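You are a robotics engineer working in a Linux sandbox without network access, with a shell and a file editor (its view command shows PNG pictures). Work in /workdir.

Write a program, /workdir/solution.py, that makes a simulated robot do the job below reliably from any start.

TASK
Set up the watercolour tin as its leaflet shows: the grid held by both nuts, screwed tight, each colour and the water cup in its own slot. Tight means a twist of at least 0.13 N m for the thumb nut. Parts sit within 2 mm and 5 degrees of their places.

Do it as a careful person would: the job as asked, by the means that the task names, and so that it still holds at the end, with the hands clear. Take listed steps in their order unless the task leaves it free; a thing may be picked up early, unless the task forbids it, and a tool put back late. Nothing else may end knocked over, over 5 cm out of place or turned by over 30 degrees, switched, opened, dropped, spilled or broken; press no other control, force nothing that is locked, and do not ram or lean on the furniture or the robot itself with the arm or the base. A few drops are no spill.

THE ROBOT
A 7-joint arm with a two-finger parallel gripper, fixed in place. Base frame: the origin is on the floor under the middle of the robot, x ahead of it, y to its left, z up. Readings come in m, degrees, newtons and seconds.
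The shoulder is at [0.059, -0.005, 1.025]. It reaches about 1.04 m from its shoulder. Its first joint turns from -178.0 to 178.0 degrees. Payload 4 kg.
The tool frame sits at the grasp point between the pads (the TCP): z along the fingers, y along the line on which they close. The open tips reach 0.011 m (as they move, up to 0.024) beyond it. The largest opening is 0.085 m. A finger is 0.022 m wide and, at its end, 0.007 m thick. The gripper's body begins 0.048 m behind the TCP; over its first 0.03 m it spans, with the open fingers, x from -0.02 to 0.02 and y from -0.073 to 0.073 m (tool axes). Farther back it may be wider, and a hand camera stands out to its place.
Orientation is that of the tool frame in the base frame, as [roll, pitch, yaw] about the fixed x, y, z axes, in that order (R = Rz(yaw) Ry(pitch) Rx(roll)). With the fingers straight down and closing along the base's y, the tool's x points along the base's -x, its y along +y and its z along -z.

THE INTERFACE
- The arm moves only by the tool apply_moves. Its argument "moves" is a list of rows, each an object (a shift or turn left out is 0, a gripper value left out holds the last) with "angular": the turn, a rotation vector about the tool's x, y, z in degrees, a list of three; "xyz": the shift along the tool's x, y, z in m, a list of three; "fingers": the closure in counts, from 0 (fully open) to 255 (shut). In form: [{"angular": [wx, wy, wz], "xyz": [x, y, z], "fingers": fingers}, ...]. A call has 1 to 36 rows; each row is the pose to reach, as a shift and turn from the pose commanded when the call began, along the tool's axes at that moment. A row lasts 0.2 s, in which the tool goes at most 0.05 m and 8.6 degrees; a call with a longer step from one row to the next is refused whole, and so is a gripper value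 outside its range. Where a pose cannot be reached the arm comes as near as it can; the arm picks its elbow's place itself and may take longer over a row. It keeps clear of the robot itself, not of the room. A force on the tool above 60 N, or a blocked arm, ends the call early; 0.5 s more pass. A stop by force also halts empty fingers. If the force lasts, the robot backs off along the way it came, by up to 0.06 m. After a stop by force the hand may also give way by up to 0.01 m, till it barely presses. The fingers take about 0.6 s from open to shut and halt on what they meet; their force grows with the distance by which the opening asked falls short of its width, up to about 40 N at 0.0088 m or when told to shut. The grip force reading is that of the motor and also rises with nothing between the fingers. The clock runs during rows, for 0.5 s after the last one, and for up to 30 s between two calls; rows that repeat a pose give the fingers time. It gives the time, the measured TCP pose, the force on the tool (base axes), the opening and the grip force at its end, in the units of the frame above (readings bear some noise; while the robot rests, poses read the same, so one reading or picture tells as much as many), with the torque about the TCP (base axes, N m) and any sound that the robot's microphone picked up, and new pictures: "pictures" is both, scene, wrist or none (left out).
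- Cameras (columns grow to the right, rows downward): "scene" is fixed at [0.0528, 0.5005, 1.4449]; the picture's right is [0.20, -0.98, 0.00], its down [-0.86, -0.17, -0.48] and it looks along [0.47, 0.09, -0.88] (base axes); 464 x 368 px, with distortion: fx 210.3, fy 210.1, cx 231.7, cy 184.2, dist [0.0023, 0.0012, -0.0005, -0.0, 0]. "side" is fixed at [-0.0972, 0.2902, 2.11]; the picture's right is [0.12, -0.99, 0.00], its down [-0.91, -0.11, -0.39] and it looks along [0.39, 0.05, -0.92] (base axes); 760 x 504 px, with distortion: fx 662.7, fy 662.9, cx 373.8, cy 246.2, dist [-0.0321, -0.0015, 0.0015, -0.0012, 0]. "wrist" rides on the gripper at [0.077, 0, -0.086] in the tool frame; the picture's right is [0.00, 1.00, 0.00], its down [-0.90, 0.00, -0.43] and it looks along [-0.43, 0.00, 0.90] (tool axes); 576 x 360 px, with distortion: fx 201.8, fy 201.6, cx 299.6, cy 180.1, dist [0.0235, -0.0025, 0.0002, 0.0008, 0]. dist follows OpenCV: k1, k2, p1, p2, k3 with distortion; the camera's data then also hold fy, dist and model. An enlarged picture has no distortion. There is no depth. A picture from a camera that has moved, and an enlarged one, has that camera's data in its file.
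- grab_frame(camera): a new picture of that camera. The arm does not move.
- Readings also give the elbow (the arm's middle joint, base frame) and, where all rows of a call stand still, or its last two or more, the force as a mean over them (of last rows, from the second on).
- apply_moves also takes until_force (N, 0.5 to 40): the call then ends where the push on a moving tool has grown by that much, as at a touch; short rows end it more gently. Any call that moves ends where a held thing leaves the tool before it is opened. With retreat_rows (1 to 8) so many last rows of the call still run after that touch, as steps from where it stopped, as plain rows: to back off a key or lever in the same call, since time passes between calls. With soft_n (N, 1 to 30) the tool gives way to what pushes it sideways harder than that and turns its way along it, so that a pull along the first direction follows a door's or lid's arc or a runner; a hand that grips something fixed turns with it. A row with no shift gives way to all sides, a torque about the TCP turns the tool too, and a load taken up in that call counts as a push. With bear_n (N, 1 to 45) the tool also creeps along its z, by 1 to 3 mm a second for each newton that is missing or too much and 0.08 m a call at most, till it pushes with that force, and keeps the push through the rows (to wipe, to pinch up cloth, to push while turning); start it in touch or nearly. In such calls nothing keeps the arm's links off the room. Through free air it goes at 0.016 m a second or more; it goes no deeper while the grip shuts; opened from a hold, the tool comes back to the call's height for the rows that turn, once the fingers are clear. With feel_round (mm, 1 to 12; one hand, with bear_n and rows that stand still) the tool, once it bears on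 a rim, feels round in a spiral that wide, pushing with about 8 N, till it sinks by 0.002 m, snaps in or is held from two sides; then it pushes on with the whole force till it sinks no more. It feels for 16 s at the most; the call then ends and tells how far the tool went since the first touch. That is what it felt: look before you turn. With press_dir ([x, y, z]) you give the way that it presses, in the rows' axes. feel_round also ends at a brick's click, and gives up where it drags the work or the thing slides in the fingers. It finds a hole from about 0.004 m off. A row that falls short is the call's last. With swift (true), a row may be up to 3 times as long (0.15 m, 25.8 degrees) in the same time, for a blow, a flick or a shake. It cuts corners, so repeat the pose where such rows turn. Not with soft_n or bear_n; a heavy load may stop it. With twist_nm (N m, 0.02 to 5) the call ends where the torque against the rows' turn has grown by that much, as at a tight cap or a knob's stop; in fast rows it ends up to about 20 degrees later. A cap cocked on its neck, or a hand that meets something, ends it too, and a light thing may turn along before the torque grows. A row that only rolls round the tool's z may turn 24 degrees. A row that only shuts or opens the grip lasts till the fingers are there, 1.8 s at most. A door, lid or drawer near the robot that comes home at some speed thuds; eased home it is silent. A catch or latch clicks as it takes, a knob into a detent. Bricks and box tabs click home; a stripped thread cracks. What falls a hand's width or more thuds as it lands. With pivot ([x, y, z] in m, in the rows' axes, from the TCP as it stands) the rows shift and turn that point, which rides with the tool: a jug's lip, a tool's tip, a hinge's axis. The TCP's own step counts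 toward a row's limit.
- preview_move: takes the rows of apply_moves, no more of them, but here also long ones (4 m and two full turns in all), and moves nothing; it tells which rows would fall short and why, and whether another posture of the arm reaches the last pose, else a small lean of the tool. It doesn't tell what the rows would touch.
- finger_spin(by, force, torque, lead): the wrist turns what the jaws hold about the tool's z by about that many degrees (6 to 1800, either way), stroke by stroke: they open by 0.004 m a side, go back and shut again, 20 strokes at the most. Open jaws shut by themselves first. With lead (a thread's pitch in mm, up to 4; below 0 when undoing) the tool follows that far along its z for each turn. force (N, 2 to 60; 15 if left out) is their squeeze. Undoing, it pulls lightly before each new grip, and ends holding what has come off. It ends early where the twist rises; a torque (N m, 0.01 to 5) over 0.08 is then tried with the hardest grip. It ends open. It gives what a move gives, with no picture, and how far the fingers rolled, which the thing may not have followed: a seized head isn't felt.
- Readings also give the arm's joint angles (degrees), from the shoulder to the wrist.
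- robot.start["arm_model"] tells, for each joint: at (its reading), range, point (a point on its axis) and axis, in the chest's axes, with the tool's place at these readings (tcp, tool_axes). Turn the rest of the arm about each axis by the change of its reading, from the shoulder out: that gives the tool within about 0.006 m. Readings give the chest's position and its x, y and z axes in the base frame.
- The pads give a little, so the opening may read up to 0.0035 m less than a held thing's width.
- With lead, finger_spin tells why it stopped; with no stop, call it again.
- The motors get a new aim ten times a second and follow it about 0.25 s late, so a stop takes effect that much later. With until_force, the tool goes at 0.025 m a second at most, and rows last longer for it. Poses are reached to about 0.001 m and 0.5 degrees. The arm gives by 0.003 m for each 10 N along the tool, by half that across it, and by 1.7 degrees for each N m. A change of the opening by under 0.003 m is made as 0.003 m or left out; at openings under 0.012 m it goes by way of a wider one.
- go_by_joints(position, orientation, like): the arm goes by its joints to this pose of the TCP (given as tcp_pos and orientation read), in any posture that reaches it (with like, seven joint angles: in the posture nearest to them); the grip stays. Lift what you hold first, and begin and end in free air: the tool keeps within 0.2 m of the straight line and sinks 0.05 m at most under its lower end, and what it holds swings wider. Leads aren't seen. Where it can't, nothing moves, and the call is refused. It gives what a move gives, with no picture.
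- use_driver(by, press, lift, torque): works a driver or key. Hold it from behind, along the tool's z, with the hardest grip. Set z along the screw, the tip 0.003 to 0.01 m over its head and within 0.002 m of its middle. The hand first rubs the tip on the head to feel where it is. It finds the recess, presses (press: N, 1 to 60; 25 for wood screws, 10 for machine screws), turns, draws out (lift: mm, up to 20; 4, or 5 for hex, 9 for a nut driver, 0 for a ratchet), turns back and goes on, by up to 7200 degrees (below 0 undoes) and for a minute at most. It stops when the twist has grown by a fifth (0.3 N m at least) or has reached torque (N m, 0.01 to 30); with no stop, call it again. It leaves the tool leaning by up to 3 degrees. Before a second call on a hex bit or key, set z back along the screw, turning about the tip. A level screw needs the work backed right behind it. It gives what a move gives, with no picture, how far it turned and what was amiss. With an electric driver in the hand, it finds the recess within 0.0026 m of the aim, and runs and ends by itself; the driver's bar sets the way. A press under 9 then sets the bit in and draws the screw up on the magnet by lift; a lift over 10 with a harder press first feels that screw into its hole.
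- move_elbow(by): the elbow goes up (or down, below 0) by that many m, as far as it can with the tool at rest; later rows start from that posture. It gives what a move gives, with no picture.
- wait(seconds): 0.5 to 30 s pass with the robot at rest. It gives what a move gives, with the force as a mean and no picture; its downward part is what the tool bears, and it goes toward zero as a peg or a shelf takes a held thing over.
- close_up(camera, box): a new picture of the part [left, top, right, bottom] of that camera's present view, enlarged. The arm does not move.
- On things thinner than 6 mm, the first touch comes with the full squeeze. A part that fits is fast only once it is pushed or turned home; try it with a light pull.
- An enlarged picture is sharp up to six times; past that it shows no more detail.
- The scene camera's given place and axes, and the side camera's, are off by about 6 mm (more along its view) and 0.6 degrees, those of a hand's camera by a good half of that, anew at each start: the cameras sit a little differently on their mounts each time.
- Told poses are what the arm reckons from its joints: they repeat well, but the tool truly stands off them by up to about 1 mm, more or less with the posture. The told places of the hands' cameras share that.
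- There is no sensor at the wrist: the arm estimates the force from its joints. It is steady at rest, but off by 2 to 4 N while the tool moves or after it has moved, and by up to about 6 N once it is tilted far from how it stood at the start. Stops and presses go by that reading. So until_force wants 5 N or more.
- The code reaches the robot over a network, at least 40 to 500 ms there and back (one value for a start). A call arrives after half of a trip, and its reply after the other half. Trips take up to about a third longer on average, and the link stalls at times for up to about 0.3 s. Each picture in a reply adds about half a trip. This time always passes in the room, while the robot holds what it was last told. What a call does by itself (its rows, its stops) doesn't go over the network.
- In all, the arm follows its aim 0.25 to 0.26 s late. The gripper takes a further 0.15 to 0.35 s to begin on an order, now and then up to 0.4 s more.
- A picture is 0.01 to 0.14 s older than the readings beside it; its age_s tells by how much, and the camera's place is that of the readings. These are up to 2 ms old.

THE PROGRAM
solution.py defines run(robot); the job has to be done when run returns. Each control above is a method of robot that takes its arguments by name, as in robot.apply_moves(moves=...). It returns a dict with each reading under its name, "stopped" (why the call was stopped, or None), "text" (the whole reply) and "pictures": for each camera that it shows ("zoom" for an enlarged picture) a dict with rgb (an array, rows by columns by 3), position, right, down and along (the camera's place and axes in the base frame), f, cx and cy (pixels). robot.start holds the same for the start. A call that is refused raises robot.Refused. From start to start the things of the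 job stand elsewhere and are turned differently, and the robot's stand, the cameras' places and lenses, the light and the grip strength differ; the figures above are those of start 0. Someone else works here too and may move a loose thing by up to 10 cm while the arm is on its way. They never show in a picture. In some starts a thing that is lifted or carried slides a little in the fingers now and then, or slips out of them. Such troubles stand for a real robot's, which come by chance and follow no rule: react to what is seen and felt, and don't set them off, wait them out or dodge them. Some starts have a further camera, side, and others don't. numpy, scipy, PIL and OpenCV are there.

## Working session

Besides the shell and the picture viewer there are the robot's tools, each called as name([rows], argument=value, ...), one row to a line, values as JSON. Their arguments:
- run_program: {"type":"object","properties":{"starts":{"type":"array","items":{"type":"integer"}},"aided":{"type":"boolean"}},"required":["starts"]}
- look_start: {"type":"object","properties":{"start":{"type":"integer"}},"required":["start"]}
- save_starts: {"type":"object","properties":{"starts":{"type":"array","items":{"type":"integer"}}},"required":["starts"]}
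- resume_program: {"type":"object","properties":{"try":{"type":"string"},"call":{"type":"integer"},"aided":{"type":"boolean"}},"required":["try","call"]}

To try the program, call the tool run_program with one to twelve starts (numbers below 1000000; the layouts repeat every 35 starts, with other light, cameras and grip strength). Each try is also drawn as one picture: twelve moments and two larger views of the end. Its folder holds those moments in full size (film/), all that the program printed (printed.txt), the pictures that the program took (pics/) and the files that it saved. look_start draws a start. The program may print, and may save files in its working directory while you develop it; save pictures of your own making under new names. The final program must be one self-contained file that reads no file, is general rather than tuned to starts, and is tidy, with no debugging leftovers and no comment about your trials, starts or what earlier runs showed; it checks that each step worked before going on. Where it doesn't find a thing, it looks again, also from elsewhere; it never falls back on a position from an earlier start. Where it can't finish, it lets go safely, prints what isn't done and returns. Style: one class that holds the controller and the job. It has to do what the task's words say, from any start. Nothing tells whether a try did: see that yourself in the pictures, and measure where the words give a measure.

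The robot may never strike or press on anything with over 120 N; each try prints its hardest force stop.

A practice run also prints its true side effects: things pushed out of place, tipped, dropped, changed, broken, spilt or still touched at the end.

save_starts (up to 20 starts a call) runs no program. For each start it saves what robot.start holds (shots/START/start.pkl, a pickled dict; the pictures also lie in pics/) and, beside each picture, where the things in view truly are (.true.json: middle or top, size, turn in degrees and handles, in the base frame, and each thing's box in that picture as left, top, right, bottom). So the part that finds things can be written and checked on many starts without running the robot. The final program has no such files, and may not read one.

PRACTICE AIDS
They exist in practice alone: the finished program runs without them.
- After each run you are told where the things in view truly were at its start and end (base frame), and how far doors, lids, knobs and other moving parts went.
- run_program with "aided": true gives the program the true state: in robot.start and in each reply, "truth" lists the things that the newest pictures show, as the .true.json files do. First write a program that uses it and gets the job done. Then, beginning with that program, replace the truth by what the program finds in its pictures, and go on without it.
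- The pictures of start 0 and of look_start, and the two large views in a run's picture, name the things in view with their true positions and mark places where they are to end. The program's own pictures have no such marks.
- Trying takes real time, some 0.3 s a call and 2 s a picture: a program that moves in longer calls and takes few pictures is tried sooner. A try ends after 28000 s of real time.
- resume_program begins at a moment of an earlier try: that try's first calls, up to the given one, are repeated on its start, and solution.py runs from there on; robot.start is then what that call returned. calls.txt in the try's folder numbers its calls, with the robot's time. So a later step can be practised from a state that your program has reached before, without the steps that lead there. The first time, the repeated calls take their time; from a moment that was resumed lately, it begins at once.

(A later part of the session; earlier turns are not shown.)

View /workdir/view/m1.png

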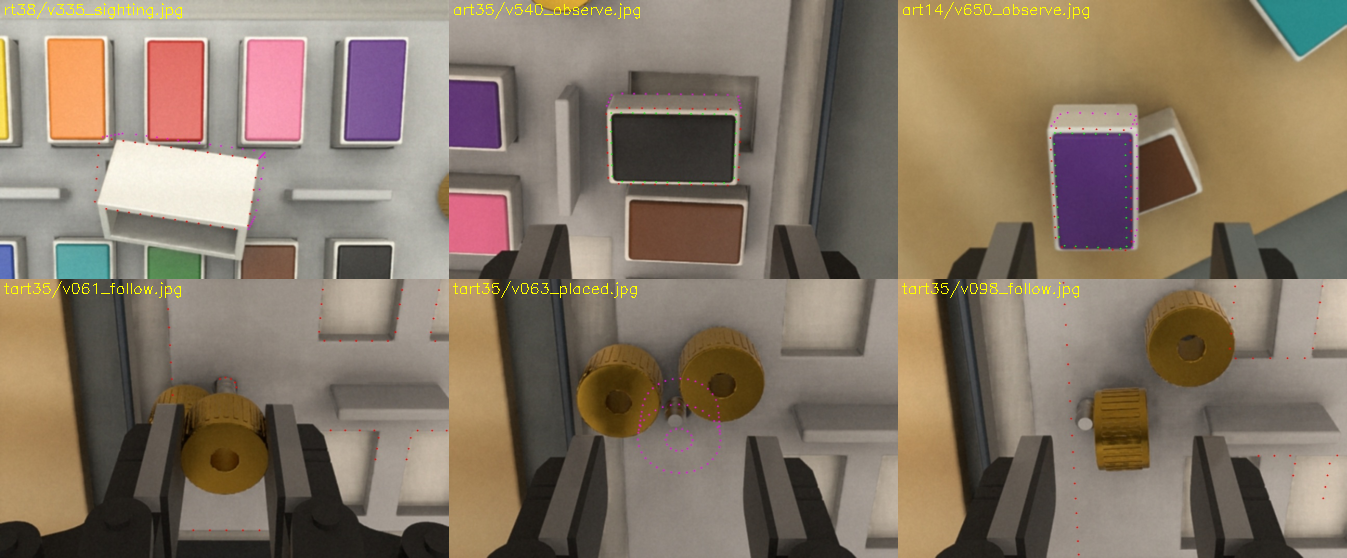

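```bash
cd /workdir && cat src/y_job.py | sed -n 1,400p
```

```text
# ---------------------------------------------------------------- the controller and the job

SURE, LIKELY = 0.65, 0.5
TRIES = 8
CARRY = 0.032
SURVEY = ((-0.36, -0.13), (0, -0.13), (0.33, -0.13), (0.33, 0.05), (0.36, 0.22), (0, 0.05), (-0.3, 0.03), (-0.36, 0.22))
DETOURS = ((0, 0), (0.015, 0), (0.04, 0), (0.04, 0.08), (0.06, -0.06), (0.1, 0.08), (0.1, 0.16), (0.2, 0.2))
NUT_TORQUE, NUT_PITCH, THREAD = 0.22, 1.0, STUD_TOP - FLOOR - PLATE
NUT_GRIP = pointing_down(90) @ shift(z=NUT.tip_depth - tip_reach(NUT.size[0]))


class Trouble(Exception):
    """A step did not work out."""


class TinSetter:
    def __init__(self, robot):
        self.robot = robot
        self.read(robot.start)
        joint = robot.start["arm_model"]["point"][1]
        self.shoulder = np.add(robot.start["chest position"], joint @ np.array(robot.start["chest axes"]))
        wide = view_of(robot.start["pictures"]["wrist"])
        self.lens = Rec(f=wide.f, centre=wide.centre, size=np.array(wide.rgb.shape[1::-1]),
                        pose=inverse(self.tool) @ wide.pose, calibrated=False)
        self.white = self.grounds = self.empty_grid = None
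        self.bench = self.tin = self.grid = self.held = None
        self.extents = {1: 0.475, -1: 0.475}
        self.boards, self.leaflet, self.parts, self.bad_poses = [], [], [], []
        self.sidesteps = itertools.cycle(((0, 0), (0.06, -0.04), (-0.06, 0.03)))
        self.placed, self.done, self.astray = set(), set(), False

    # ------------------------------------------------------------ arm, fingers and camera

    def read(self, reply):
        self.reply, self.gap = reply, reply["finger_gap"]
        self.tool = shift(*reply["tcp_pos"])
        self.tool[:3, :3] = Rotation.from_euler("xyz", reply["orientation"], degrees=True).as_matrix()

    def send(self, poses, gap=None, **options):
        """Run a row for each pose, in as few calls as fit. False if the arm was stopped on the way."""
        while poses:
            count = 36 if len(poses) <= 36 else 20
            steps = [inverse(self.tool) @ pose for pose in poses[:count]]
            count = next((k for k, s in enumerate(steps) if k and np.linalg.norm(rotation_vector(s)) > 160), count)
            fingers = {} if gap is None else {"fingers": int(np.clip(round((OPEN - gap) * 3000), 0, 255))}
            rows = [dict(xyz=s[:3, 3].tolist(), angular=rotation_vector(s).tolist(), **fingers) for s in steps[:count]]
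            self.read(self.robot.apply_moves(moves=rows, **options))
            poses = poses[count:]
            if self.held and self.gap < self.held.gap - 0.0025:
                name, self.held = self.held.model.name, None
                raise Trouble(f"the {name} slipped out of the fingers")
            if self.reply["stopped"] or "stopped in row" in self.reply["text"]:
                return False
        return True

    def follow(self, path, gap=None):
        """Go along a path through free air and come to rest at its end."""
        self.send(path + path[-1:] * 2, gap)
        self.astray = not close_to(self.tool, path[-1], 0.006, 3)
        if self.astray:
            self.bad_poses.append(path[-1])
            raise Trouble("the arm did not get to where it was sent")

    def move(self, goal, gap=None):
        self.follow(straight(self.tool, goal, self.shoulder, 0.02), gap)

    def feel(self, goal, force=6, step=0.002):
        """Go towards a pose gently, till something is touched. Gives the height that is left."""
        self.send(straight(self.tool, goal, self.shoulder, step), until_force=force)
        return self.tool[2, 3] - goal[2, 3]

    def set_gap(self, gap):
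        self.send([self.tool] * 3, gap)

    def lift(self, height):
        self.send([raised(self.tool, share * height) for share in (0.08, 0.25, 0.5, 0.8, 1)])

    def travel(self, goal, gap=None, step=0.035):
        """Go to a distant pose; by way of the working posture if the arm is stuck, twisted or splayed."""
        sideways = unit(np.cross(Z, to_wrist(self.tool, self.shoulder))) @ (self.reply["elbow"] - self.shoulder)
        if self.astray or abs(self.reply["joint angles"][4]) > 90 or (abs(sideways) > 0.16 and not self.held):
            self.go_home()
        self.follow(self.route(goal, step), gap)

    def home(self, bearing, roll=0):
        """The tool's pose high up and close to the robot."""
        frame = placed(turn(Z, bearing), self.shoulder)
        return frame @ shift(0.39, 0, 0.08) @ turn(Y, -20) @ pointing_down(roll)

    def go_home(self):
        """Rise and take the working posture. An arm that is too folded to rise first reaches out a little."""
        bearing = heading(self.bench[:3, 3] - self.shoulder)
        for _ in range(3):
            self.send(self.route(self.home(bearing, lean_and_roll(self.tool, self.shoulder)[1]), 0.035))
            if self.tool[2, 3] > self.tin[2, 3] + 0.25:
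                return self.take_posture(bearing)
            way = unit(to_wrist(self.tool, self.shoulder) * (1, 1, 0)) + Z / 2
            self.send([shift(*length * way) @ self.tool for length in (0.02, 0.04, 0.06)])
        raise Trouble("the arm does not rise")

    def take_posture(self, bearing):
        """Go by the joints into the working posture: elbow up, wrist straight, camera outward."""
        tool = self.home(bearing)
        angles = Rotation.from_matrix(tool[:3, :3]).as_euler("xyz", degrees=True)
        self.read(self.robot.go_by_joints(position=tool[:3, 3].tolist(), orientation=angles.tolist(),
                                          like=[float(bearing), 10, 0, 85, 0, 65, 0]))

    def route(self, goal, step):
        """The first of several paths to a pose that stays in reach and keeps clear of everything known."""
        points, obstacles = hand_points(round(self.gap, 3)), self.obstacles()
        if self.held:
            points = np.vstack([points, surface_points(body_of(self.held.model, self.held.pose), 0.012)])

        def room(poses):
            return min(clearance(points, poses, obstacles), *(slack(pose, self.shoulder) + 0.02 for pose in poses))

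        routes, least = [], min(0.008, 0.8 * room([self.tool, goal]))
        for rise, pull in DETOURS:
            stops = [self.tool] + [self.drawn_in(p, rise, pull) for p in (self.tool, goal) if rise] + [goal]
            path = [p for a, b in zip(stops, stops[1:]) for p in straight(a, b, self.shoulder, step)]
            routes.append((room(path), path))
            if routes[-1][0] >= least:
                break
        return max(routes, key=lambda route: route[0])[1]

    def drawn_in(self, pose, rise, pull):
        outward = (pose[:3, 3] - self.shoulder) * (1, 1, 0)
        pull = min(max(np.linalg.norm(outward) - 0.36, 0), pull)
        return placed(pose, pose[:3, 3] + rise * Z - pull * unit(outward))

    def viewed(self, picture):
        view = view_of(picture)
        view.pose, view.white = self.tool @ self.lens.pose, self.white
        view.tool, view.gap, view.hand = self.tool, self.gap, gripper_blocks(self.gap, self.tool)
        return view

    def look(self, point, span):
        """An enlarged picture from the hand's camera, span metres high at a point."""
        lens, local = self.lens, mapped(inverse(self.tool @ self.lens.pose), point)
        half = lens.size / 2 * np.clip(span * lens.f / local[2] / lens.size[1], 1 / 6, 0.95)
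        middle = np.clip(pixels(lens, local), half, lens.size - half)
        box = np.r_[np.ceil(middle - half), np.floor(middle + half)].astype(int).tolist()
        return self.viewed(self.robot.close_up(camera="wrist", box=box)["pictures"]["zoom"])

    def overview(self):
        return self.viewed(self.robot.grab_frame(camera="wrist")["pictures"]["wrist"])

    def go_above(self, frame, point, yaw=90, pitch=15):
        """Put the camera at a point given in some axes, or as near as it reaches, with the fingers open."""
        tool = frame @ pointing_down(yaw, pitch)
        tool = placed(tool, mapped(frame, point) - tool[:3, :3] @ self.lens.pose[:3, 3])
        nearer = [self.drawn_in(tool, 0, pull) for pull in np.arange(0, 0.3, 0.02)]
        self.travel(next((pose for pose in nearer if in_reach(pose, self.shoulder)), tool), OPEN)

    def look_into_tin(self, x=0.0):
        self.go_above(self.tin, (x, 0, 0.24))
        return self.look(self.tin[:3, 3], 0.2)

    # ------------------------------------------------------------ what is in the way

    def placed_parts(self, but=None, margin=0.0):
        return [body_of(PLACES[name].model, self.grid @ PLACES[name].pose, margin) for name in self.placed - {but}]

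    def fixtures(self, ribs=True):
        """Table, boards, tin, grid and what is in it, as blocks."""
        solids = [block(self.tin @ shift(z=-0.1), (3, 3, 0.2)),
                  block(self.tin @ shift(z=FLOOR / 2), (0.28, 0.15, FLOOR))]
        for side in (1, -1):
            solids += [block(self.tin @ shift(side * 0.1385, 0, RIM / 2), (0.003, 0.15, RIM)),
                       block(self.tin @ shift(0, side * 0.0735, RIM / 2), (0.28, 0.003, RIM)),
                       block(self.tin @ shift(side * STUD_X, 0, STUD_TOP / 2), (0.006, 0.006, STUD_TOP))]
        if self.grid is not None and not (self.held and self.held.model is GRID):
            solids += [body_of(GRID, self.grid)] + (ribs_of(self.grid) if ribs else [])
        return solids + self.boards + self.placed_parts()

    def walls(self):
        """Unseen space to the left and right of the work counts as wall."""
        return [block(self.bench @ shift(side * (extent + 0.285)), (0.4, 2, 2))
                for side, extent in self.extents.items()]

    def obstacles(self, target=None):
        """Everything but the target."""
        solids = self.fixtures(ribs=not (target and target.model is GRID)) + self.leaflet + self.walls()
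        return solids + [body_of(p.model, p.pose) for p in self.parts if p is not target]

    def elbow_cost(self, tool, swing=35):
        """A penalty for tool poses at which the elbow could come near a wall."""
        return 3000 * max(0.08 - clearance(elbow_places(tool, self.shoulder, swing), [shift()], self.walls()), 0)

    def mishap_cost(self, tool):
        """A penalty for tool poses that the hand has failed to reach or to grip at."""
        return 70 * sum(close_to(tool, pose, 0.006, 12) for pose in self.bad_poses)

    def ground_at(self, point):
        """The height of whatever lies under a point; half-way up near an edge."""
        around, heights = point + 0.01 * spokes(8), np.full(8, self.tin[2, 3])
        for plate in self.boards + [body_of(GRID, self.grid)]:
            over = np.all(np.abs(mapped(plate.back, around))[:, :2] < plate.half[:2], axis=1)
            heights[over] = np.maximum(heights[over], plate.pose[2, 3] + plate.half[2])
        return heights.mean()

    # ------------------------------------------------------------ getting to know the table

    def face_tin(self):
        """Bring the arm into its working posture above the tin, looking round for it if need be."""
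        tins = [find_tin(view_of(picture), self.shoulder) for picture in self.robot.start["pictures"].values()]
        bearings = [heading(tin[:3, 3] - self.shoulder) for tin in tins if tin is not None]
        bearings += [heading(self.tool[:3, 3] - self.shoulder) + swing for swing in (0, 45, -45, 90, -90)]
        rise = self.shoulder[2] + 0.08 - self.tool[2, 3]
        self.send([self.drawn_in(self.tool, share * rise, share * 0.1) for share in np.linspace(0.125, 1, 8)], OPEN)
        for bearing in bearings:
            try:
                self.take_posture(bearing)
            except self.robot.Refused:
                continue
            view = self.overview()
            self.bench = self.tin = find_tin(view, self.shoulder)
            if self.tin is not None:
                floor = face_points((0.35, 0.17, 2 * FLOOR), 2, 1)
                self.white = np.median(face_colours(view, self.tin, floor, Z), axis=0)
                return
        raise Trouble("the tin is nowhere to be seen")

    def calibrate(self):
        """Find how the camera sits on the hand, from the tin seen from three sides and from the fingertips."""
        views, tips = [], []
        for x, y, height, yaw, pitch in ((-0.08, -0.02, 0.2, 170, 0), (0.08, -0.02, 0.2, 10, 0),
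                                         (0, 0.02, 0.22, 90, 30)):
            self.go_above(self.tin, (x, y, height), yaw, pitch)
            views.append(self.look(mapped(self.tin, (0.3 * x, 0, 0)), 1.15 * height))
        for gap in (OPEN, 0.035):
            self.set_gap(gap)
            tips.append(self.look(mapped(self.tool, (0, 0, tip_reach(gap) - 0.008)), 0.025 + gap / 2))
        values, score = calibration(views, tips, self.tin)
        self.note("calibrate", values, score, calibration_scene(views, tips, self.tin, values))
        if score < SURE:
            raise Trouble("the views of the tin do not agree")
        self.lens.pose, self.lens.calibrated = self.lens.pose @ nudged(np.eye(4), values[:6]), True
        self.bench = self.tin = nudged(self.tin, values[6:])

    def map_table(self):
        """Find tin, grid, boards and leaflet from high above."""
        for point in ((0, -0.05, 0.46), (-0.15, -0.08, 0.42), (0.15, -0.08, 0.42)):
            self.go_above(self.bench, point, pitch=18)
            view = self.overview()
            cover = view.hand + ([body_of(GRID, self.grid)] if "grid" in self.done else [])
            tin = refined(view, TIN, self.tin, (4, 3, 2), cover, ON_TABLE)
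            if agreement(view, TIN, tin, cover) < SURE:
                tin = find_tin(view, self.shoulder)
                if tin is None:
                    continue
                tin = placed(tin, ground_point(view, shown_at(view, tin[:3, 3]), self.tin[2, 3]))
                tin = refined(view, TIN, tin, (4, 3, 2), view.hand, ON_TABLE)
            grid = tin @ inverse(self.tin) @ self.grid if "grid" in self.done else find_grid(view, tin)
            self.tin, self.boards, self.leaflet = tin, find_boards(view, tin), find_leaflet(view, tin)
            self.note("map", view, grid)
            if grid is not None:
                self.grid, self.grounds = facing(grid, self.shoulder), ground_colours(view, tin)
                return
        raise Trouble("the tin or the grid is nowhere to be seen")

    def missing(self):
        """The kinds of part of which not all have been seen well."""
        seen = [p.model for p in self.parts if p.score > SURE] + [PLACES[name].model for name in self.placed]
        return [model for model in (PAN, CUP, NUT)
                if sum(m is model for m in seen) < sum(place.model is model for place in PLACES.values())]

    def survey(self):
        """Find every loose thing anew: on the table and, if one is still lacking, in the tin."""
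        self.map_table()
        self.parts = []
        for x, y in np.add(SURVEY, next(self.sidesteps)):
            if self.missing():
                self.search_table(x, y)
        for x in (0, -0.08, 0.08):
            if self.missing() and "grid" in self.done:
                self.search_tin(x)
        for part, side in itertools.product(self.parts, (1, -1)):
            if self.is_in_tin(part):
                self.go_above(placed(self.tin, part.pose[:3, 3]), (0.08 * side, 0, 0.17))
                self.observe(part)

    def search_table(self, x, y):
        """Search a stretch of the table for what stands out from it."""
        self.go_above(self.bench, (x, np.clip(y, -0.13, 0.05), 0.38), pitch=15 + 100 * max(y - 0.05, 0))
        view = self.look(mapped(self.bench, (x, y + 0.03, 0)), 0.37)
        scale = view.f / (view.pose[2, 3] - self.tin[2, 3]) / 1000
        known = [body_of(TIN, self.tin, 0.004), body_of(GRID, self.grid, 0.008)]
        known += [block(side.pose, 2 * side.half - 0.012) for side in self.leaflet]
        mask = covered(view, known + [body_of(p.model, p.pose, 0.006) for p in self.parts if p.score > SURE])
        mask |= cv2.dilate(covered(view, view.hand).astype(np.uint8), np.ones((15, 15))) > 0
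        odd = oddness(view, *self.grounds, scale, mask) * ~mask
        self.note("search", view, odd, scale)
        self.examine(ground_point(view, uv, self.tin[2, 3] + 0.016)
                     for uv in spots(odd, scale)[:16] if in_picture(view, uv, 15))

    def search_tin(self, x):
        """Search the tin, first where it differs most from how it looked with the grid just put in."""
        view = self.look_into_tin(x)
        scale = pixels_per_mm(view, self.tin[:3, 3])
        known = covered(view, self.placed_parts(margin=0.004) + ribs_of(self.grid, 0.004) + view.hand)
        odd = cv2.GaussianBlur(changes(view, self.grid, self.empty_grid, scale) * ~known, (0, 0), 7 * scale)
        self.note("search", view, odd, scale)
        points = mapped(self.tin, 0.018 * np.array(list(itertools.product(range(-7, 8), range(-3, 4), [1]))))
        self.examine(points[np.argsort(-sampled(odd, shown_at(view, points)[None])[0])[:30]])

    def examine(self, points):
        """Have a close look at one point after another, till nothing is missing."""
        for point in points:
            sure = [body_of(p.model, p.pose) for p in self.parts if p.score > SURE]
            if (self.missing() and np.linalg.norm((point - self.shoulder)[:2]) < 1
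                    and all(distance_to(solid, point) > 0.006 for solid in sure)):
                view = self.look(point, 0.1)
                sighting = self.sight(view, point, self.ground_at(point))
                self.note("sighting", view, point, sighting)
                self.record(sighting)

    def is_in_tin(self, part):
        return np.all(np.abs(mapped(inverse(self.tin), part.pose[:3, 3]))[:2] < TIN.size[:2] / 2)

    def sight(self, view, point, ground, models=(PAN, CUP, NUT), guess=None):
        """The part that shows near a point. Outside the tin, what it lies on tells how far away it is."""
        sighting = recognise(view, point, ground, models, view.hand, guess)
        sighting.sureness = sureness(view, sighting.pose[:3, 3])
        if not self.is_in_tin(sighting):
            sighting.pose = rested(view, sighting, self.fixtures())
        return sighting

    def record(self, sighting):
        """Add a part to the loose ones, unless it is a nut on its stud, a slot or a poor second sight of a part."""
        middle = sighting.pose[:3, 3]
        for name, place in PLACES.items():
            offset = np.linalg.norm((mapped(self.grid, place.pose[:3, 3]) - middle)[:2])
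            if place.model is sighting.model is NUT and offset < 0.0025 and sighting.score > SURE:
                self.placed.add(name)
            if offset < 0.005 and (name in self.placed or sighting.pose[2, 2] < -0.9):
                return
        rivals = [p for p in self.parts if np.linalg.norm((p.pose[:3, 3] - middle)[:2]) < 0.017]
        if sighting.score > max([LIKELY] + [p.score for p in rivals]):
            self.parts = [p for p in self.parts if all(p is not rival for rival in rivals)] + [sighting]
            across = mapped(inverse(self.bench), middle)[0]
            self.extents = {side: max(extent, side * across) for side, extent in self.extents.items()}

    def choose(self, name):
        """The loose part that belongs in a place. The pans share out the colours among them."""
        found = sorted((p for p in self.parts if p.model is PLACES[name].model),
                       key=lambda p: 5 * max(SURE - p.score, 0) + np.linalg.norm((p.pose - self.tool)[:3, 3]))
        if name in PAINTS and found:
            names = [n for n in PAINTS if n not in self.placed]
            costs = [[paint_mismatch(p.paint, n) + 5 * max(SURE - p.score, 0) for n in names] for p in found]
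            found = [found[row] for row, column in zip(*linear_sum_assignment(costs)) if names[column] == name
                     and costs[row][column] < min(paint_mismatch(found[row].paint, n) for n in PAINTS) + 2]
        if not found:
            raise Trouble(f"the {name} is nowhere to be seen")
        return found[0]

    # ------------------------------------------------------------ taking and setting down

    def best_grip(self, part, stay=10):
        """The cheapest grip in reach and clear of all else, or None. Those right below the hand cost stay less."""
        obstacles, best = self.obstacles(part), None
        grips = [g for g in (rib_grips(part.pose) if part.model is GRID else grips_for(part))
                 if in_reach(g.tool, self.shoulder) and in_reach(g.tool @ shift(z=-STAND_OFF), self.shoulder)]
        for grip in grips:
            grip.cost += 0.03 * np.linalg.norm(rotation_vector(inverse(self.tool) @ grip.tool))
            grip.cost += 0.2 * max(abs(lean_and_roll(grip.tool, self.shoulder)[1]) - 110, 0)
            grip.cost += self.mishap_cost(grip.tool) + self.mishap_cost(grip.tool @ shift(z=-STAND_OFF))
            grip.cost -= stay * self.is_poised_for(grip)
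        for grip in sorted(grips, key=lambda g: g.cost):
            if best and grip.cost > best.cost:
                break
            grip.cost += 0 if grip.final else self.elbow_cost(grip.tool)
            across = 2 * np.abs(mapped(inverse(grip.tool) @ part.pose, corners(part.model))[:, 1]).max()
            grip.across = grip.width if part.model is GRID else across
            path = [grip.tool @ shift(z=-back) for back in (0, 0.012, 0.03, STAND_OFF)]
            closed = clearance(hand_points(grip.width), path[:1], obstacles)
            for spare in (0.014, 0.008, 0.005) if closed > 0.001 else ():
                opening = round(grip.across + spare, 3)
                room = min(clearance(hand_points(opening), path, obstacles), closed)
                cost = grip.cost + 6000 * max(0.003 - room, 0) + 0.4 / spare - 0.4 / 0.014
                if room > 0.001 and (best is None or cost < best.cost):
                    best = Rec(**{**vars(grip), "cost": cost, "opening": opening})
        return best

    def is_poised_for(self, grip):
        return close_to(grip.tool, self.tool @ shift(z=STAND_OFF), 0.012, 16)

    def next_pick(self, name, stay=10):
        """The part to pick up next and its grip: the one for this place, or a neighbour that is in its way."""
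        wanted = self.choose(name)
        for part in sorted(self.parts, key=lambda p: np.linalg.norm(p.pose[:3, 3] - wanted.pose[:3, 3])):
            grip = self.best_grip(part, stay) if close_to(part.pose, wanted.pose, 0.08, 180) else None
            if grip:
                grip.final &= part is wanted
                return part, grip
        raise Trouble(f"there is no way to grip the {name}")

    def pinch(self, part, grip, squeeze):
```

```bash
cd /workdir && cat src/y_job.py | sed -n 400,790p
```

```text
    def pinch(self, part, grip, squeeze):
        """Go down on a part from the stand-off, close the fingers on it and lift it."""
        self.move(grip.tool @ shift(z=-0.03), grip.opening)
        if self.feel(grip.tool, 8, 0.004) > 0.002:
            self.bad_poses.append(grip.tool)
            self.let_go(0)
            raise Trouble(f"the fingers met something above the {part.model.name}")
        self.set_gap(grip.width - squeeze)
        self.note("pinch", part, grip)
        if not grip.width - 0.003 < self.gap < grip.across + 0.002:
            self.bad_poses.append(grip.tool)
            self.let_go(max(grip.opening - self.gap, 0.004))
            raise Trouble(f"the fingers missed the {part.model.name}")
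        hold = inverse(self.tool) @ part.pose
        hold = squared(part.model, hold) if grip.final or self.gap < grip.width + 0.0015 else hold
        self.held = Rec(model=part.model, pose=hold, gap=min(self.gap, grip.width))
        self.parts = [p for p in self.parts if p is not part]
        self.lift(CARRY)

    def let_go(self, spare, back=STAND_OFF):
        """Open the fingers a little and draw them back."""
        self.held = None
        if spare:
            self.set_gap(self.gap + spare)
        self.send([self.tool @ shift(z=-share * back) for share in (0.1, 0.35, 0.7, 1, 1)])

    def observe(self, part):
        """Bring a part's pose and colour up to date from where the hand is. False if it doesn't show."""
        view = self.look(part.pose[:3, 3], 0.08)
        ground = max(lowest(part.model, part.pose), self.tin[2, 3])
        sighting = self.sight(view, part.pose[:3, 3], ground, (part.model,), part.pose)
        if self.is_in_tin(sighting):
            triangulate(sighting, part)
        self.note("observe", part, sighting, view)
        if sighting.score < LIKELY:
            return False
        part.pose, part.score, part.sureness = sighting.pose, sighting.score, sighting.sureness
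        if part.model is PAN and sighting.paint.trust >= part.paint.trust:
            part.paint = sighting.paint
        return True

    def take(self, name):
        """Get a part into the hand, upright and square. One that lies badly is set down on a board first."""
        looks = 0
        for _ in range(20):
            part, planned = self.next_pick(name)
            self.travel(planned.tool @ shift(z=-STAND_OFF), planned.opening)
            if not self.observe(part):
                raise Trouble(f"the {part.model.name} is not where it was")
            looks += 1
            same, grip = self.next_pick(name, 10 * looks ** 2)
            if same is part and self.is_poised_for(grip):
                self.pinch(part, grip, 0.006)
                if grip.final:
                    return
                part.pose, looks = self.set_down(), 0
                self.parts.append(part)
        raise Trouble(f"the {name} could not be taken upright")

    def parking_poses(self):
        """Tool poses that stand the held part on a board, as nearly upright as the hand can turn it; best first."""
        model, hold, options = self.held.model, self.held.pose, []
        pitch, points = release_pitch(hold)[0], hand_points(round(self.gap + 0.012, 3))
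        obstacles, others = self.obstacles(), [body_of(p.model, p.pose) for p in self.parts]
        others += [body_of(TIN, self.tin), body_of(GRID, self.grid)]
        for board, x, y in itertools.product(self.boards, (-0.6, -0.2, 0.2, 0.6), (-0.55, 0, 0.55)):
            spot = mapped(board.pose, board.half * (x, y, 1))
            cost = 1000 * max(0.06 - min(distance_to(solid, spot) for solid in others), 0)
            cost += 400 * max(abs(np.linalg.norm((spot - self.shoulder)[:2]) - 0.53) - 0.1, 0)
            cost += 20 * np.linalg.norm(spot - self.tool[:3, 3])
            for roll in (0, 45, -45, 90, -90):
                tool = pointing_down(heading(spot - self.shoulder) + roll, pitch)
                bottom = min(lowest(model, tool @ hold), mapped(tool, points)[:, 2].min() - 0.001)
                tool = placed(tool, spot - mapped(tool, hold[:3, 3]) * (1, 1, 0) - bottom * Z)
                if all(in_reach(t, self.shoulder) for t in (tool, raised(tool, 0.05), tool @ shift(z=-0.03))):
                    risk = self.elbow_cost(tool, 60) + self.mishap_cost(raised(tool, 0.035))
                    options.append((cost + 0.02 * abs(roll) + risk, tool))
        return (tool for _, tool in sorted(options, key=lambda option: option[0])
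                if clearance(points, [raised(tool, 0.002), tool @ shift(z=-STAND_OFF)], obstacles) > 0.001)

    def parking_pose(self):
        """The best parking pose from which the part can be taken up again in a way that brings it nearer upright."""
        model, hold = self.held.model, self.held.pose
        tools = list(itertools.islice(self.parking_poses(), 40))
        if not tools:
            raise Trouble("there is no free place to set a part down")
        for tool in tools:
            grip = self.best_grip(Rec(model=model, pose=settled(model, tool @ hold, self.tin[2, 3] + BOARD)), 0)
            if grip and grip.cost < 100 * release_pitch(hold)[1] + 50:
                return tool
        return tools[0]

    def set_down(self):
        """Put the held thing down, the grid where it came from and a part on a board. Gives its pose."""
        model, hold = self.held.model, self.held.pose
        tool = self.grid @ inverse(hold) if model is GRID else self.parking_pose()
        self.travel(raised(tool, 0.035))
        self.feel(raised(tool, 0.006), 8, 0.005)
        self.feel(raised(tool, -0.001))
        pose = self.tool @ hold
        self.let_go(0.012)
        self.note("set_down", model, pose)
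        if self.reply["joint angles"][5] < 10:  # the wrist is past its dead point and could flip on the way back
            self.go_home()
        return pose if model is GRID else settled(model, pose, self.ground_at(pose[:3, 3]))

    def measure_hold(self, view):
        """Find how the held thing sits between the pads, where it may have slid or swung. Gives its block."""
        model, pads, fits = self.held.model, self.tool @ shift(z=tip_reach(self.gap) - 0.005), []
        reaches, spread = ((4, 3, 2, 1, 0.7), FREE) if model is GRID else ((2, 1.5, 1, 0.7, 0.5), (2, 2, 2, 3, 4, 3))
        for x, z, swing in itertools.product((0, 0.004, -0.004), (0, 0.004, -0.004), (0, 10, -10)):
            guess = pads @ shift(x, 0, z) @ turn(Y, swing) @ inverse(pads) @ self.tool @ self.held.pose
            pose = refined(view, model, guess, reaches, view.hand, spread)
            fits.append((agreement(view, model, pose, view.hand) + 0.03 * (x == z == swing == 0), pose))
        score, pose = max(fits, key=lambda fit: fit[0])
        self.note("hold", inverse(self.tool) @ pose, score, view)
        if score < LIKELY:
            raise Trouble(f"the {model.name} does not sit in the fingers as it should")
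        self.held.pose = inverse(self.tool) @ pose
        return body_of(model, pose, 0.001)

    # ------------------------------------------------------------ the grid

    def take_grid(self):
        part = Rec(model=GRID, pose=self.grid)
        for _ in range(3):
            planned = self.best_grip(part)
            if planned is None:
                break
            self.travel(planned.tool @ shift(z=-STAND_OFF), planned.opening)
            view = self.look(mapped(planned.tool, (0.02, 0, 0.03)), 0.15)
            self.grid = part.pose = refined(view, GRID, self.grid, (6, 4, 3, 2, 1, 1), view.hand, (8, 8, 8, 4, 4, 8))
            self.note("fit", "grid", view, [(GRID, self.grid, view.hand)])
            if agreement(view, GRID, self.grid, view.hand) < SURE:
                raise Trouble("the grid is not where it was")
            grip = self.best_grip(part)
            if grip and self.is_poised_for(grip):
                return self.pinch(part, grip, 0.01)
        raise Trouble("there is no way to grip the grid")

    def grid_tool(self, height):
        """The tool pose that holds the grid over the studs, at a height above the tin's floor."""
        poses = [self.tin @ shift(z=FLOOR + height) @ turn(Z, half) @ inverse(self.held.pose) for half in (0, 180)]
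        return min(poses, key=lambda pose: angle_between(pose[:3, 0], self.tool[:3, 0]))

    def aim_grid(self, height):
        """Hold the grid above the studs and measure both it and the tin."""
        self.move(self.grid_tool(height))
        view = self.look(mapped(self.tool, (0.04, 0, 0.035)), 0.15)
        cover = view.hand + [self.measure_hold(view)]
        tin = refined(view, TIN, self.tin, (3, 2, 1.5, 1, 0.7), cover, (2, 2, 1, 0.01, 0.01, 1))
        self.note("fit", "held grid", view, [(GRID, self.tool @ self.held.pose, view.hand), (TIN, tin, cover)])
        if agreement(view, TIN, tin, cover) < LIKELY:
            raise Trouble("the tin is not where it was")
        self.tin = tin

    def fit_grid(self):
        self.take_grid()
        self.travel(self.grid_tool(0.045), step=0.025)
        self.aim_grid(0.03)
        for offset in NUDGES:
            self.aim_grid(STUD_TOP)
            goal = self.tin @ shift(*offset) @ inverse(self.tin) @ self.grid_tool(0)
            self.feel(raised(goal, STUD_TOP - FLOOR + 0.002))
            self.note("error", self.tin @ shift(z=FLOOR))
            left = self.feel(raised(goal, -0.003))
            self.note("error", self.tin @ shift(z=FLOOR))
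            if left < 0.006:
                break
        else:
            raise Trouble("the grid does not go onto the studs")
        self.let_go(0.012)
        self.grid = self.tin @ shift(z=FLOOR)
        view = self.look_into_tin()
        grid = refined(view, GRID, self.grid, (4, 3, 2, 1, 1), view.hand)
        tin = refined(view, TIN, self.tin, (3, 2, 1.5, 1, 0.7), view.hand + [body_of(GRID, grid)], LEVEL)
        self.note("fit", "seated grid", view, [(GRID, grid, view.hand), (TIN, tin, view.hand)])
        self.note("pose", "grid in tin", inverse(tin) @ grid)
        if agreement(view, GRID, grid, view.hand) < SURE or not close_to(grid, tin @ shift(z=FLOOR), 0.004, 1.2):
            raise Trouble("the grid does not lie flat on the studs")
        self.follow_grid(view, view.hand)
        self.empty_grid, view.frame = view, self.grid

    def follow_grid(self, view, cover):
        """Bring the pose of the seated grid, and of the tin with it, up to date."""
        cover = cover + self.placed_parts(margin=0.001)
        grid = refined(view, GRID, self.grid, (4, 3, 2, 1.5, 1, 0.7, 0.5), cover, (2, 2, 1, 0.01, 0.01, 1))
        self.note("grid", view, grid, cover)
        if agreement(view, GRID, grid, cover) < LIKELY:
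            raise Trouble("the tin is not where it was")
        self.grid, self.tin = grid, raised(grid, self.tin[2, 3] - grid[2, 3])

    # ------------------------------------------------------------ nuts, pans and cup

    def seating_tool(self, name):
        """The tool pose that has the held part in its place."""
        place, hold = self.grid @ PLACES[name].pose, self.held.pose
        tool = self.grid @ pointing_down(0 if self.held.model is CUP else 90)
        if self.held.model is not NUT:
            tool = min((place @ turn(Z, half) @ inverse(hold) for half in (0, 180)),
                       key=lambda pose: angle_between(pose[:3, 0], tool[:3, 0]))
        return placed(tool, place[:3, 3] - tool[:3, :3] @ hold[:3, 3])

    def aim(self, name, height):
        """Hold the part above its place and measure both. Gives the tool pose that seats it."""
        for _ in range(3):
            goal = self.seating_tool(name)
            self.move(raised(goal, height))
            view = self.look(mapped(self.tool, self.held.pose[:3, 3]) - 0.012 * Z, 0.08)
            self.follow_grid(view, view.hand + [self.measure_hold(view)])
            offset, tilt = (0.0025, 4) if self.held.model is NUT else (0.008, 8)
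            if abs(self.held.pose[0, 3]) > offset or angle_between(self.held.pose[:3, 2], -Z) > tilt:
                raise Trouble(f"the {name} sits askew in the fingers")
            if close_to(goal, self.seating_tool(name), 0.004, 3):
                break
        return self.seating_tool(name)

    def offset_from_place(self, name, view):
        """Where a part shows at or above its place, in that place's axes; None if it doesn't."""
        model, place = PLACES[name].model, self.grid @ PLACES[name].pose
        cover = view.hand + [body_of(GRID, self.grid)] + self.placed_parts(but=name)
        poses = [refined(view, model, raised(place, rise), (2, 1.5, 1, 0.7, 0.5), cover, (2, 2, 3, 4, 4, 4))
                 for rise in (0, 0.003, 0.006)]
        best = max((judged(view, model, pose, cover) for pose in poses), key=lambda sighting: sighting.score)
        self.note("placed", name, view, best, cover, inverse(place) @ best.pose)
        return inverse(place) @ best.pose if best.score > LIKELY else None

    def is_seated(self, name):
        offset = self.offset_from_place(name, self.look(mapped(self.grid, PLACES[name].pose[:3, 3]), 0.07))
        return (offset is not None and np.hypot(*offset[:2, 3]) < 0.003 and offset[2, 3] < 0.0048
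                and angle_between(offset[:3, 2], Z) < 6)

    def fit_part(self, name):
        """Lower a pan or the cup into its slot."""
        self.take(name)
        self.travel(raised(self.seating_tool(name), CARRY))
        for offset in NUDGES:
            goal = self.aim(name, 0.026)
            goal = self.grid @ shift(*offset) @ inverse(self.grid) @ goal
            self.move(raised(goal, PLATE + 0.004))
            self.note("error", self.grid @ PLACES[name].pose)
            left = self.feel(raised(goal, 0.0015))
            self.note("error", self.grid @ PLACES[name].pose)
            if left < 0.002:
                break
        else:
            raise Trouble(f"the {name} does not go into its slot")
        self.let_go(0.005)
        if not self.is_seated(name):
            raise Trouble(f"the {name} does not sit in its slot")
        self.placed.add(name)

    def spin(self, degrees):
        """Turn the nut between the fingers, then lift the hand and unwind the wrist. Gives why the turn ended."""
        wrist = self.reply["joint angles"][-1]
        self.held = None
        self.read(self.robot.finger_spin(by=degrees, force=15, torque=NUT_TORQUE, lead=NUT_PITCH))
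        self.note("spin")
        stop = self.reply["stopped"] or ""
        self.let_go(0, 0.025)
        winding = wrist - self.reply["joint angles"][-1]
        rolls = np.linspace(0, winding, int(abs(winding) / 8) + 2)[1:]
        self.follow([placed(turn(Z, roll) @ self.tool, self.tool[:3, 3]) for roll in rolls], 0.034)
        return stop

    def look_at_nut(self, name):
        """Poise the open fingers over a nut on its stud. Gives its pose, and whether it is down on the grid."""
        place = PLACES[name].pose
        self.travel(raised(self.grid @ place @ NUT_GRIP, 0.025), 0.034)
        view = self.look(mapped(self.grid, place[:3, 3]), 0.08)
        self.follow_grid(view, view.hand + [body_of(NUT, raised(self.grid @ place, 0.006))])
        offset = self.offset_from_place(name, view)
        if offset is None or np.hypot(*offset[:2, 3]) > 0.004:
            self.placed.remove(name)
            raise Trouble(f"the {name} is not on its stud")
        return self.grid @ place @ shift(*offset[:2, 3], max(offset[2, 3], 0)), offset[2, 3] < 0.0025

    def start_nut(self, name):
        """Stand a nut on its stud and, if the thread bears it, give it its first turns."""
        self.take(name)
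        self.travel(raised(self.seating_tool(name), CARRY))
        goal = self.aim(name, 0.024)
        self.move(raised(goal, THREAD + 0.003))
        self.note("error", self.grid @ PLACES[name].pose)
        if self.feel(goal) > THREAD + 0.0005:
            self.note("error", self.grid @ PLACES[name].pose)
            self.send([self.tool] * 3, bear_n=8, feel_round=2)
        self.note("error", self.grid @ PLACES[name].pose)
        self.placed.add(name)
        if self.tool[2, 3] - goal[2, 3] > THREAD / 2:
            self.spin(720)
        else:
            self.let_go(0.012, 0.025)

    def run_down(self, name):
        """Turn a nut till it is seen on the grid and has twice taken the full twist. False if it turns idly there."""
        tight, idle = [], 0
        for _ in range(10):
            pose, down = self.look_at_nut(name)
            if down and sum(tight) >= 2 and tight[-1]:
                return True
            if down and idle == 2:
                self.placed.remove(name)
                self.parts.append(Rec(model=NUT, pose=pose @ turn(X, 180), score=1.0, sureness=1e6 * np.eye(3)))
                return False
            self.move(raised(pose @ NUT_GRIP, 0.012))
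            if self.feel(pose @ NUT_GRIP, 8, 0.003) > 0.002:
                self.let_go(0)
                raise Trouble(f"the fingers met something above the {name}")
            stop = self.spin(360 if any(tight) else 1800)
            tight.append("rose to the torque" in stop)
            idle = idle + 1 if down and not stop and not any(tight) else 0
        raise Trouble(f"the {name} does not get tight")

    def fit_nut(self, name):
        """Screw a nut tight. One that turns idly at the foot of its stud is upside down, and is turned over."""
        for _ in range(3):
            if name not in self.placed:
                self.start_nut(name)
            if self.run_down(name):
                return
        raise Trouble(f"the {name} does not take the thread")

    # ------------------------------------------------------------ the whole job

    def steps_left(self):
        return [name for name in ("grid", *PLACES) if name not in self.done]

    def take_stock(self):
        """Empty the hand and find everything anew."""
        if self.held:
            self.lift(0.03)
            self.set_down()
        if not self.lens.calibrated:
            self.face_tin()
            self.calibrate()
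        self.survey()

    def inspect(self):
        """Look over the finished tin from above; a part that does not sit right is to be done again."""
        view = self.look_into_tin()
        self.follow_grid(view, view.hand)
        self.go_above(self.tin, 0.19 * Z)
        amiss = [name for name in PLACES if not self.is_seated(name)]
        self.done -= set(amiss)
        self.placed -= {name for name in amiss if PLACES[name].model is not NUT}
        if amiss:
            raise Trouble("not seated: " + ", ".join(amiss))

    def work(self):
        """Do the leaflet's steps in their order; after a mishap, take stock and go on."""
        failures, unsure = collections.Counter(), True
        while self.steps_left() and failures[self.steps_left()[0]] < TRIES:
            name = self.steps_left()[0]
            try:
                if unsure:
                    self.take_stock()
                    unsure = False
                if name == "grid":
                    self.fit_grid()
                elif PLACES[name].model is NUT:
                    self.fit_nut(name)
                else:
                    self.fit_part(name)
                self.done.add(name)
                self.note("done", name)
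                if not self.steps_left():
                    self.inspect()
            except (Trouble, self.robot.Refused) as trouble:
                print(f"Setback at the {name}: {trouble}.")
                self.note("trouble", name, trouble)
                failures[name], unsure = failures[name] + 1, True
        if self.steps_left():
            self.give_up()
        else:
            print("The tin is set up.")

    def give_up(self):
        """Lower what is held till it touches, let go and lift the hand clear."""
        print("Not done:", ", ".join(self.steps_left()))
        try:
            if self.held:
                self.feel(raised(self.tool, self.tin[2, 3] - mapped(self.tool, self.held.pose[:3, 3])[2]))
                self.let_go(0.012)
            self.lift(0.08)
        except (Trouble, self.robot.Refused) as trouble:
            print(f"The hand may not be clear: {trouble}.")
```

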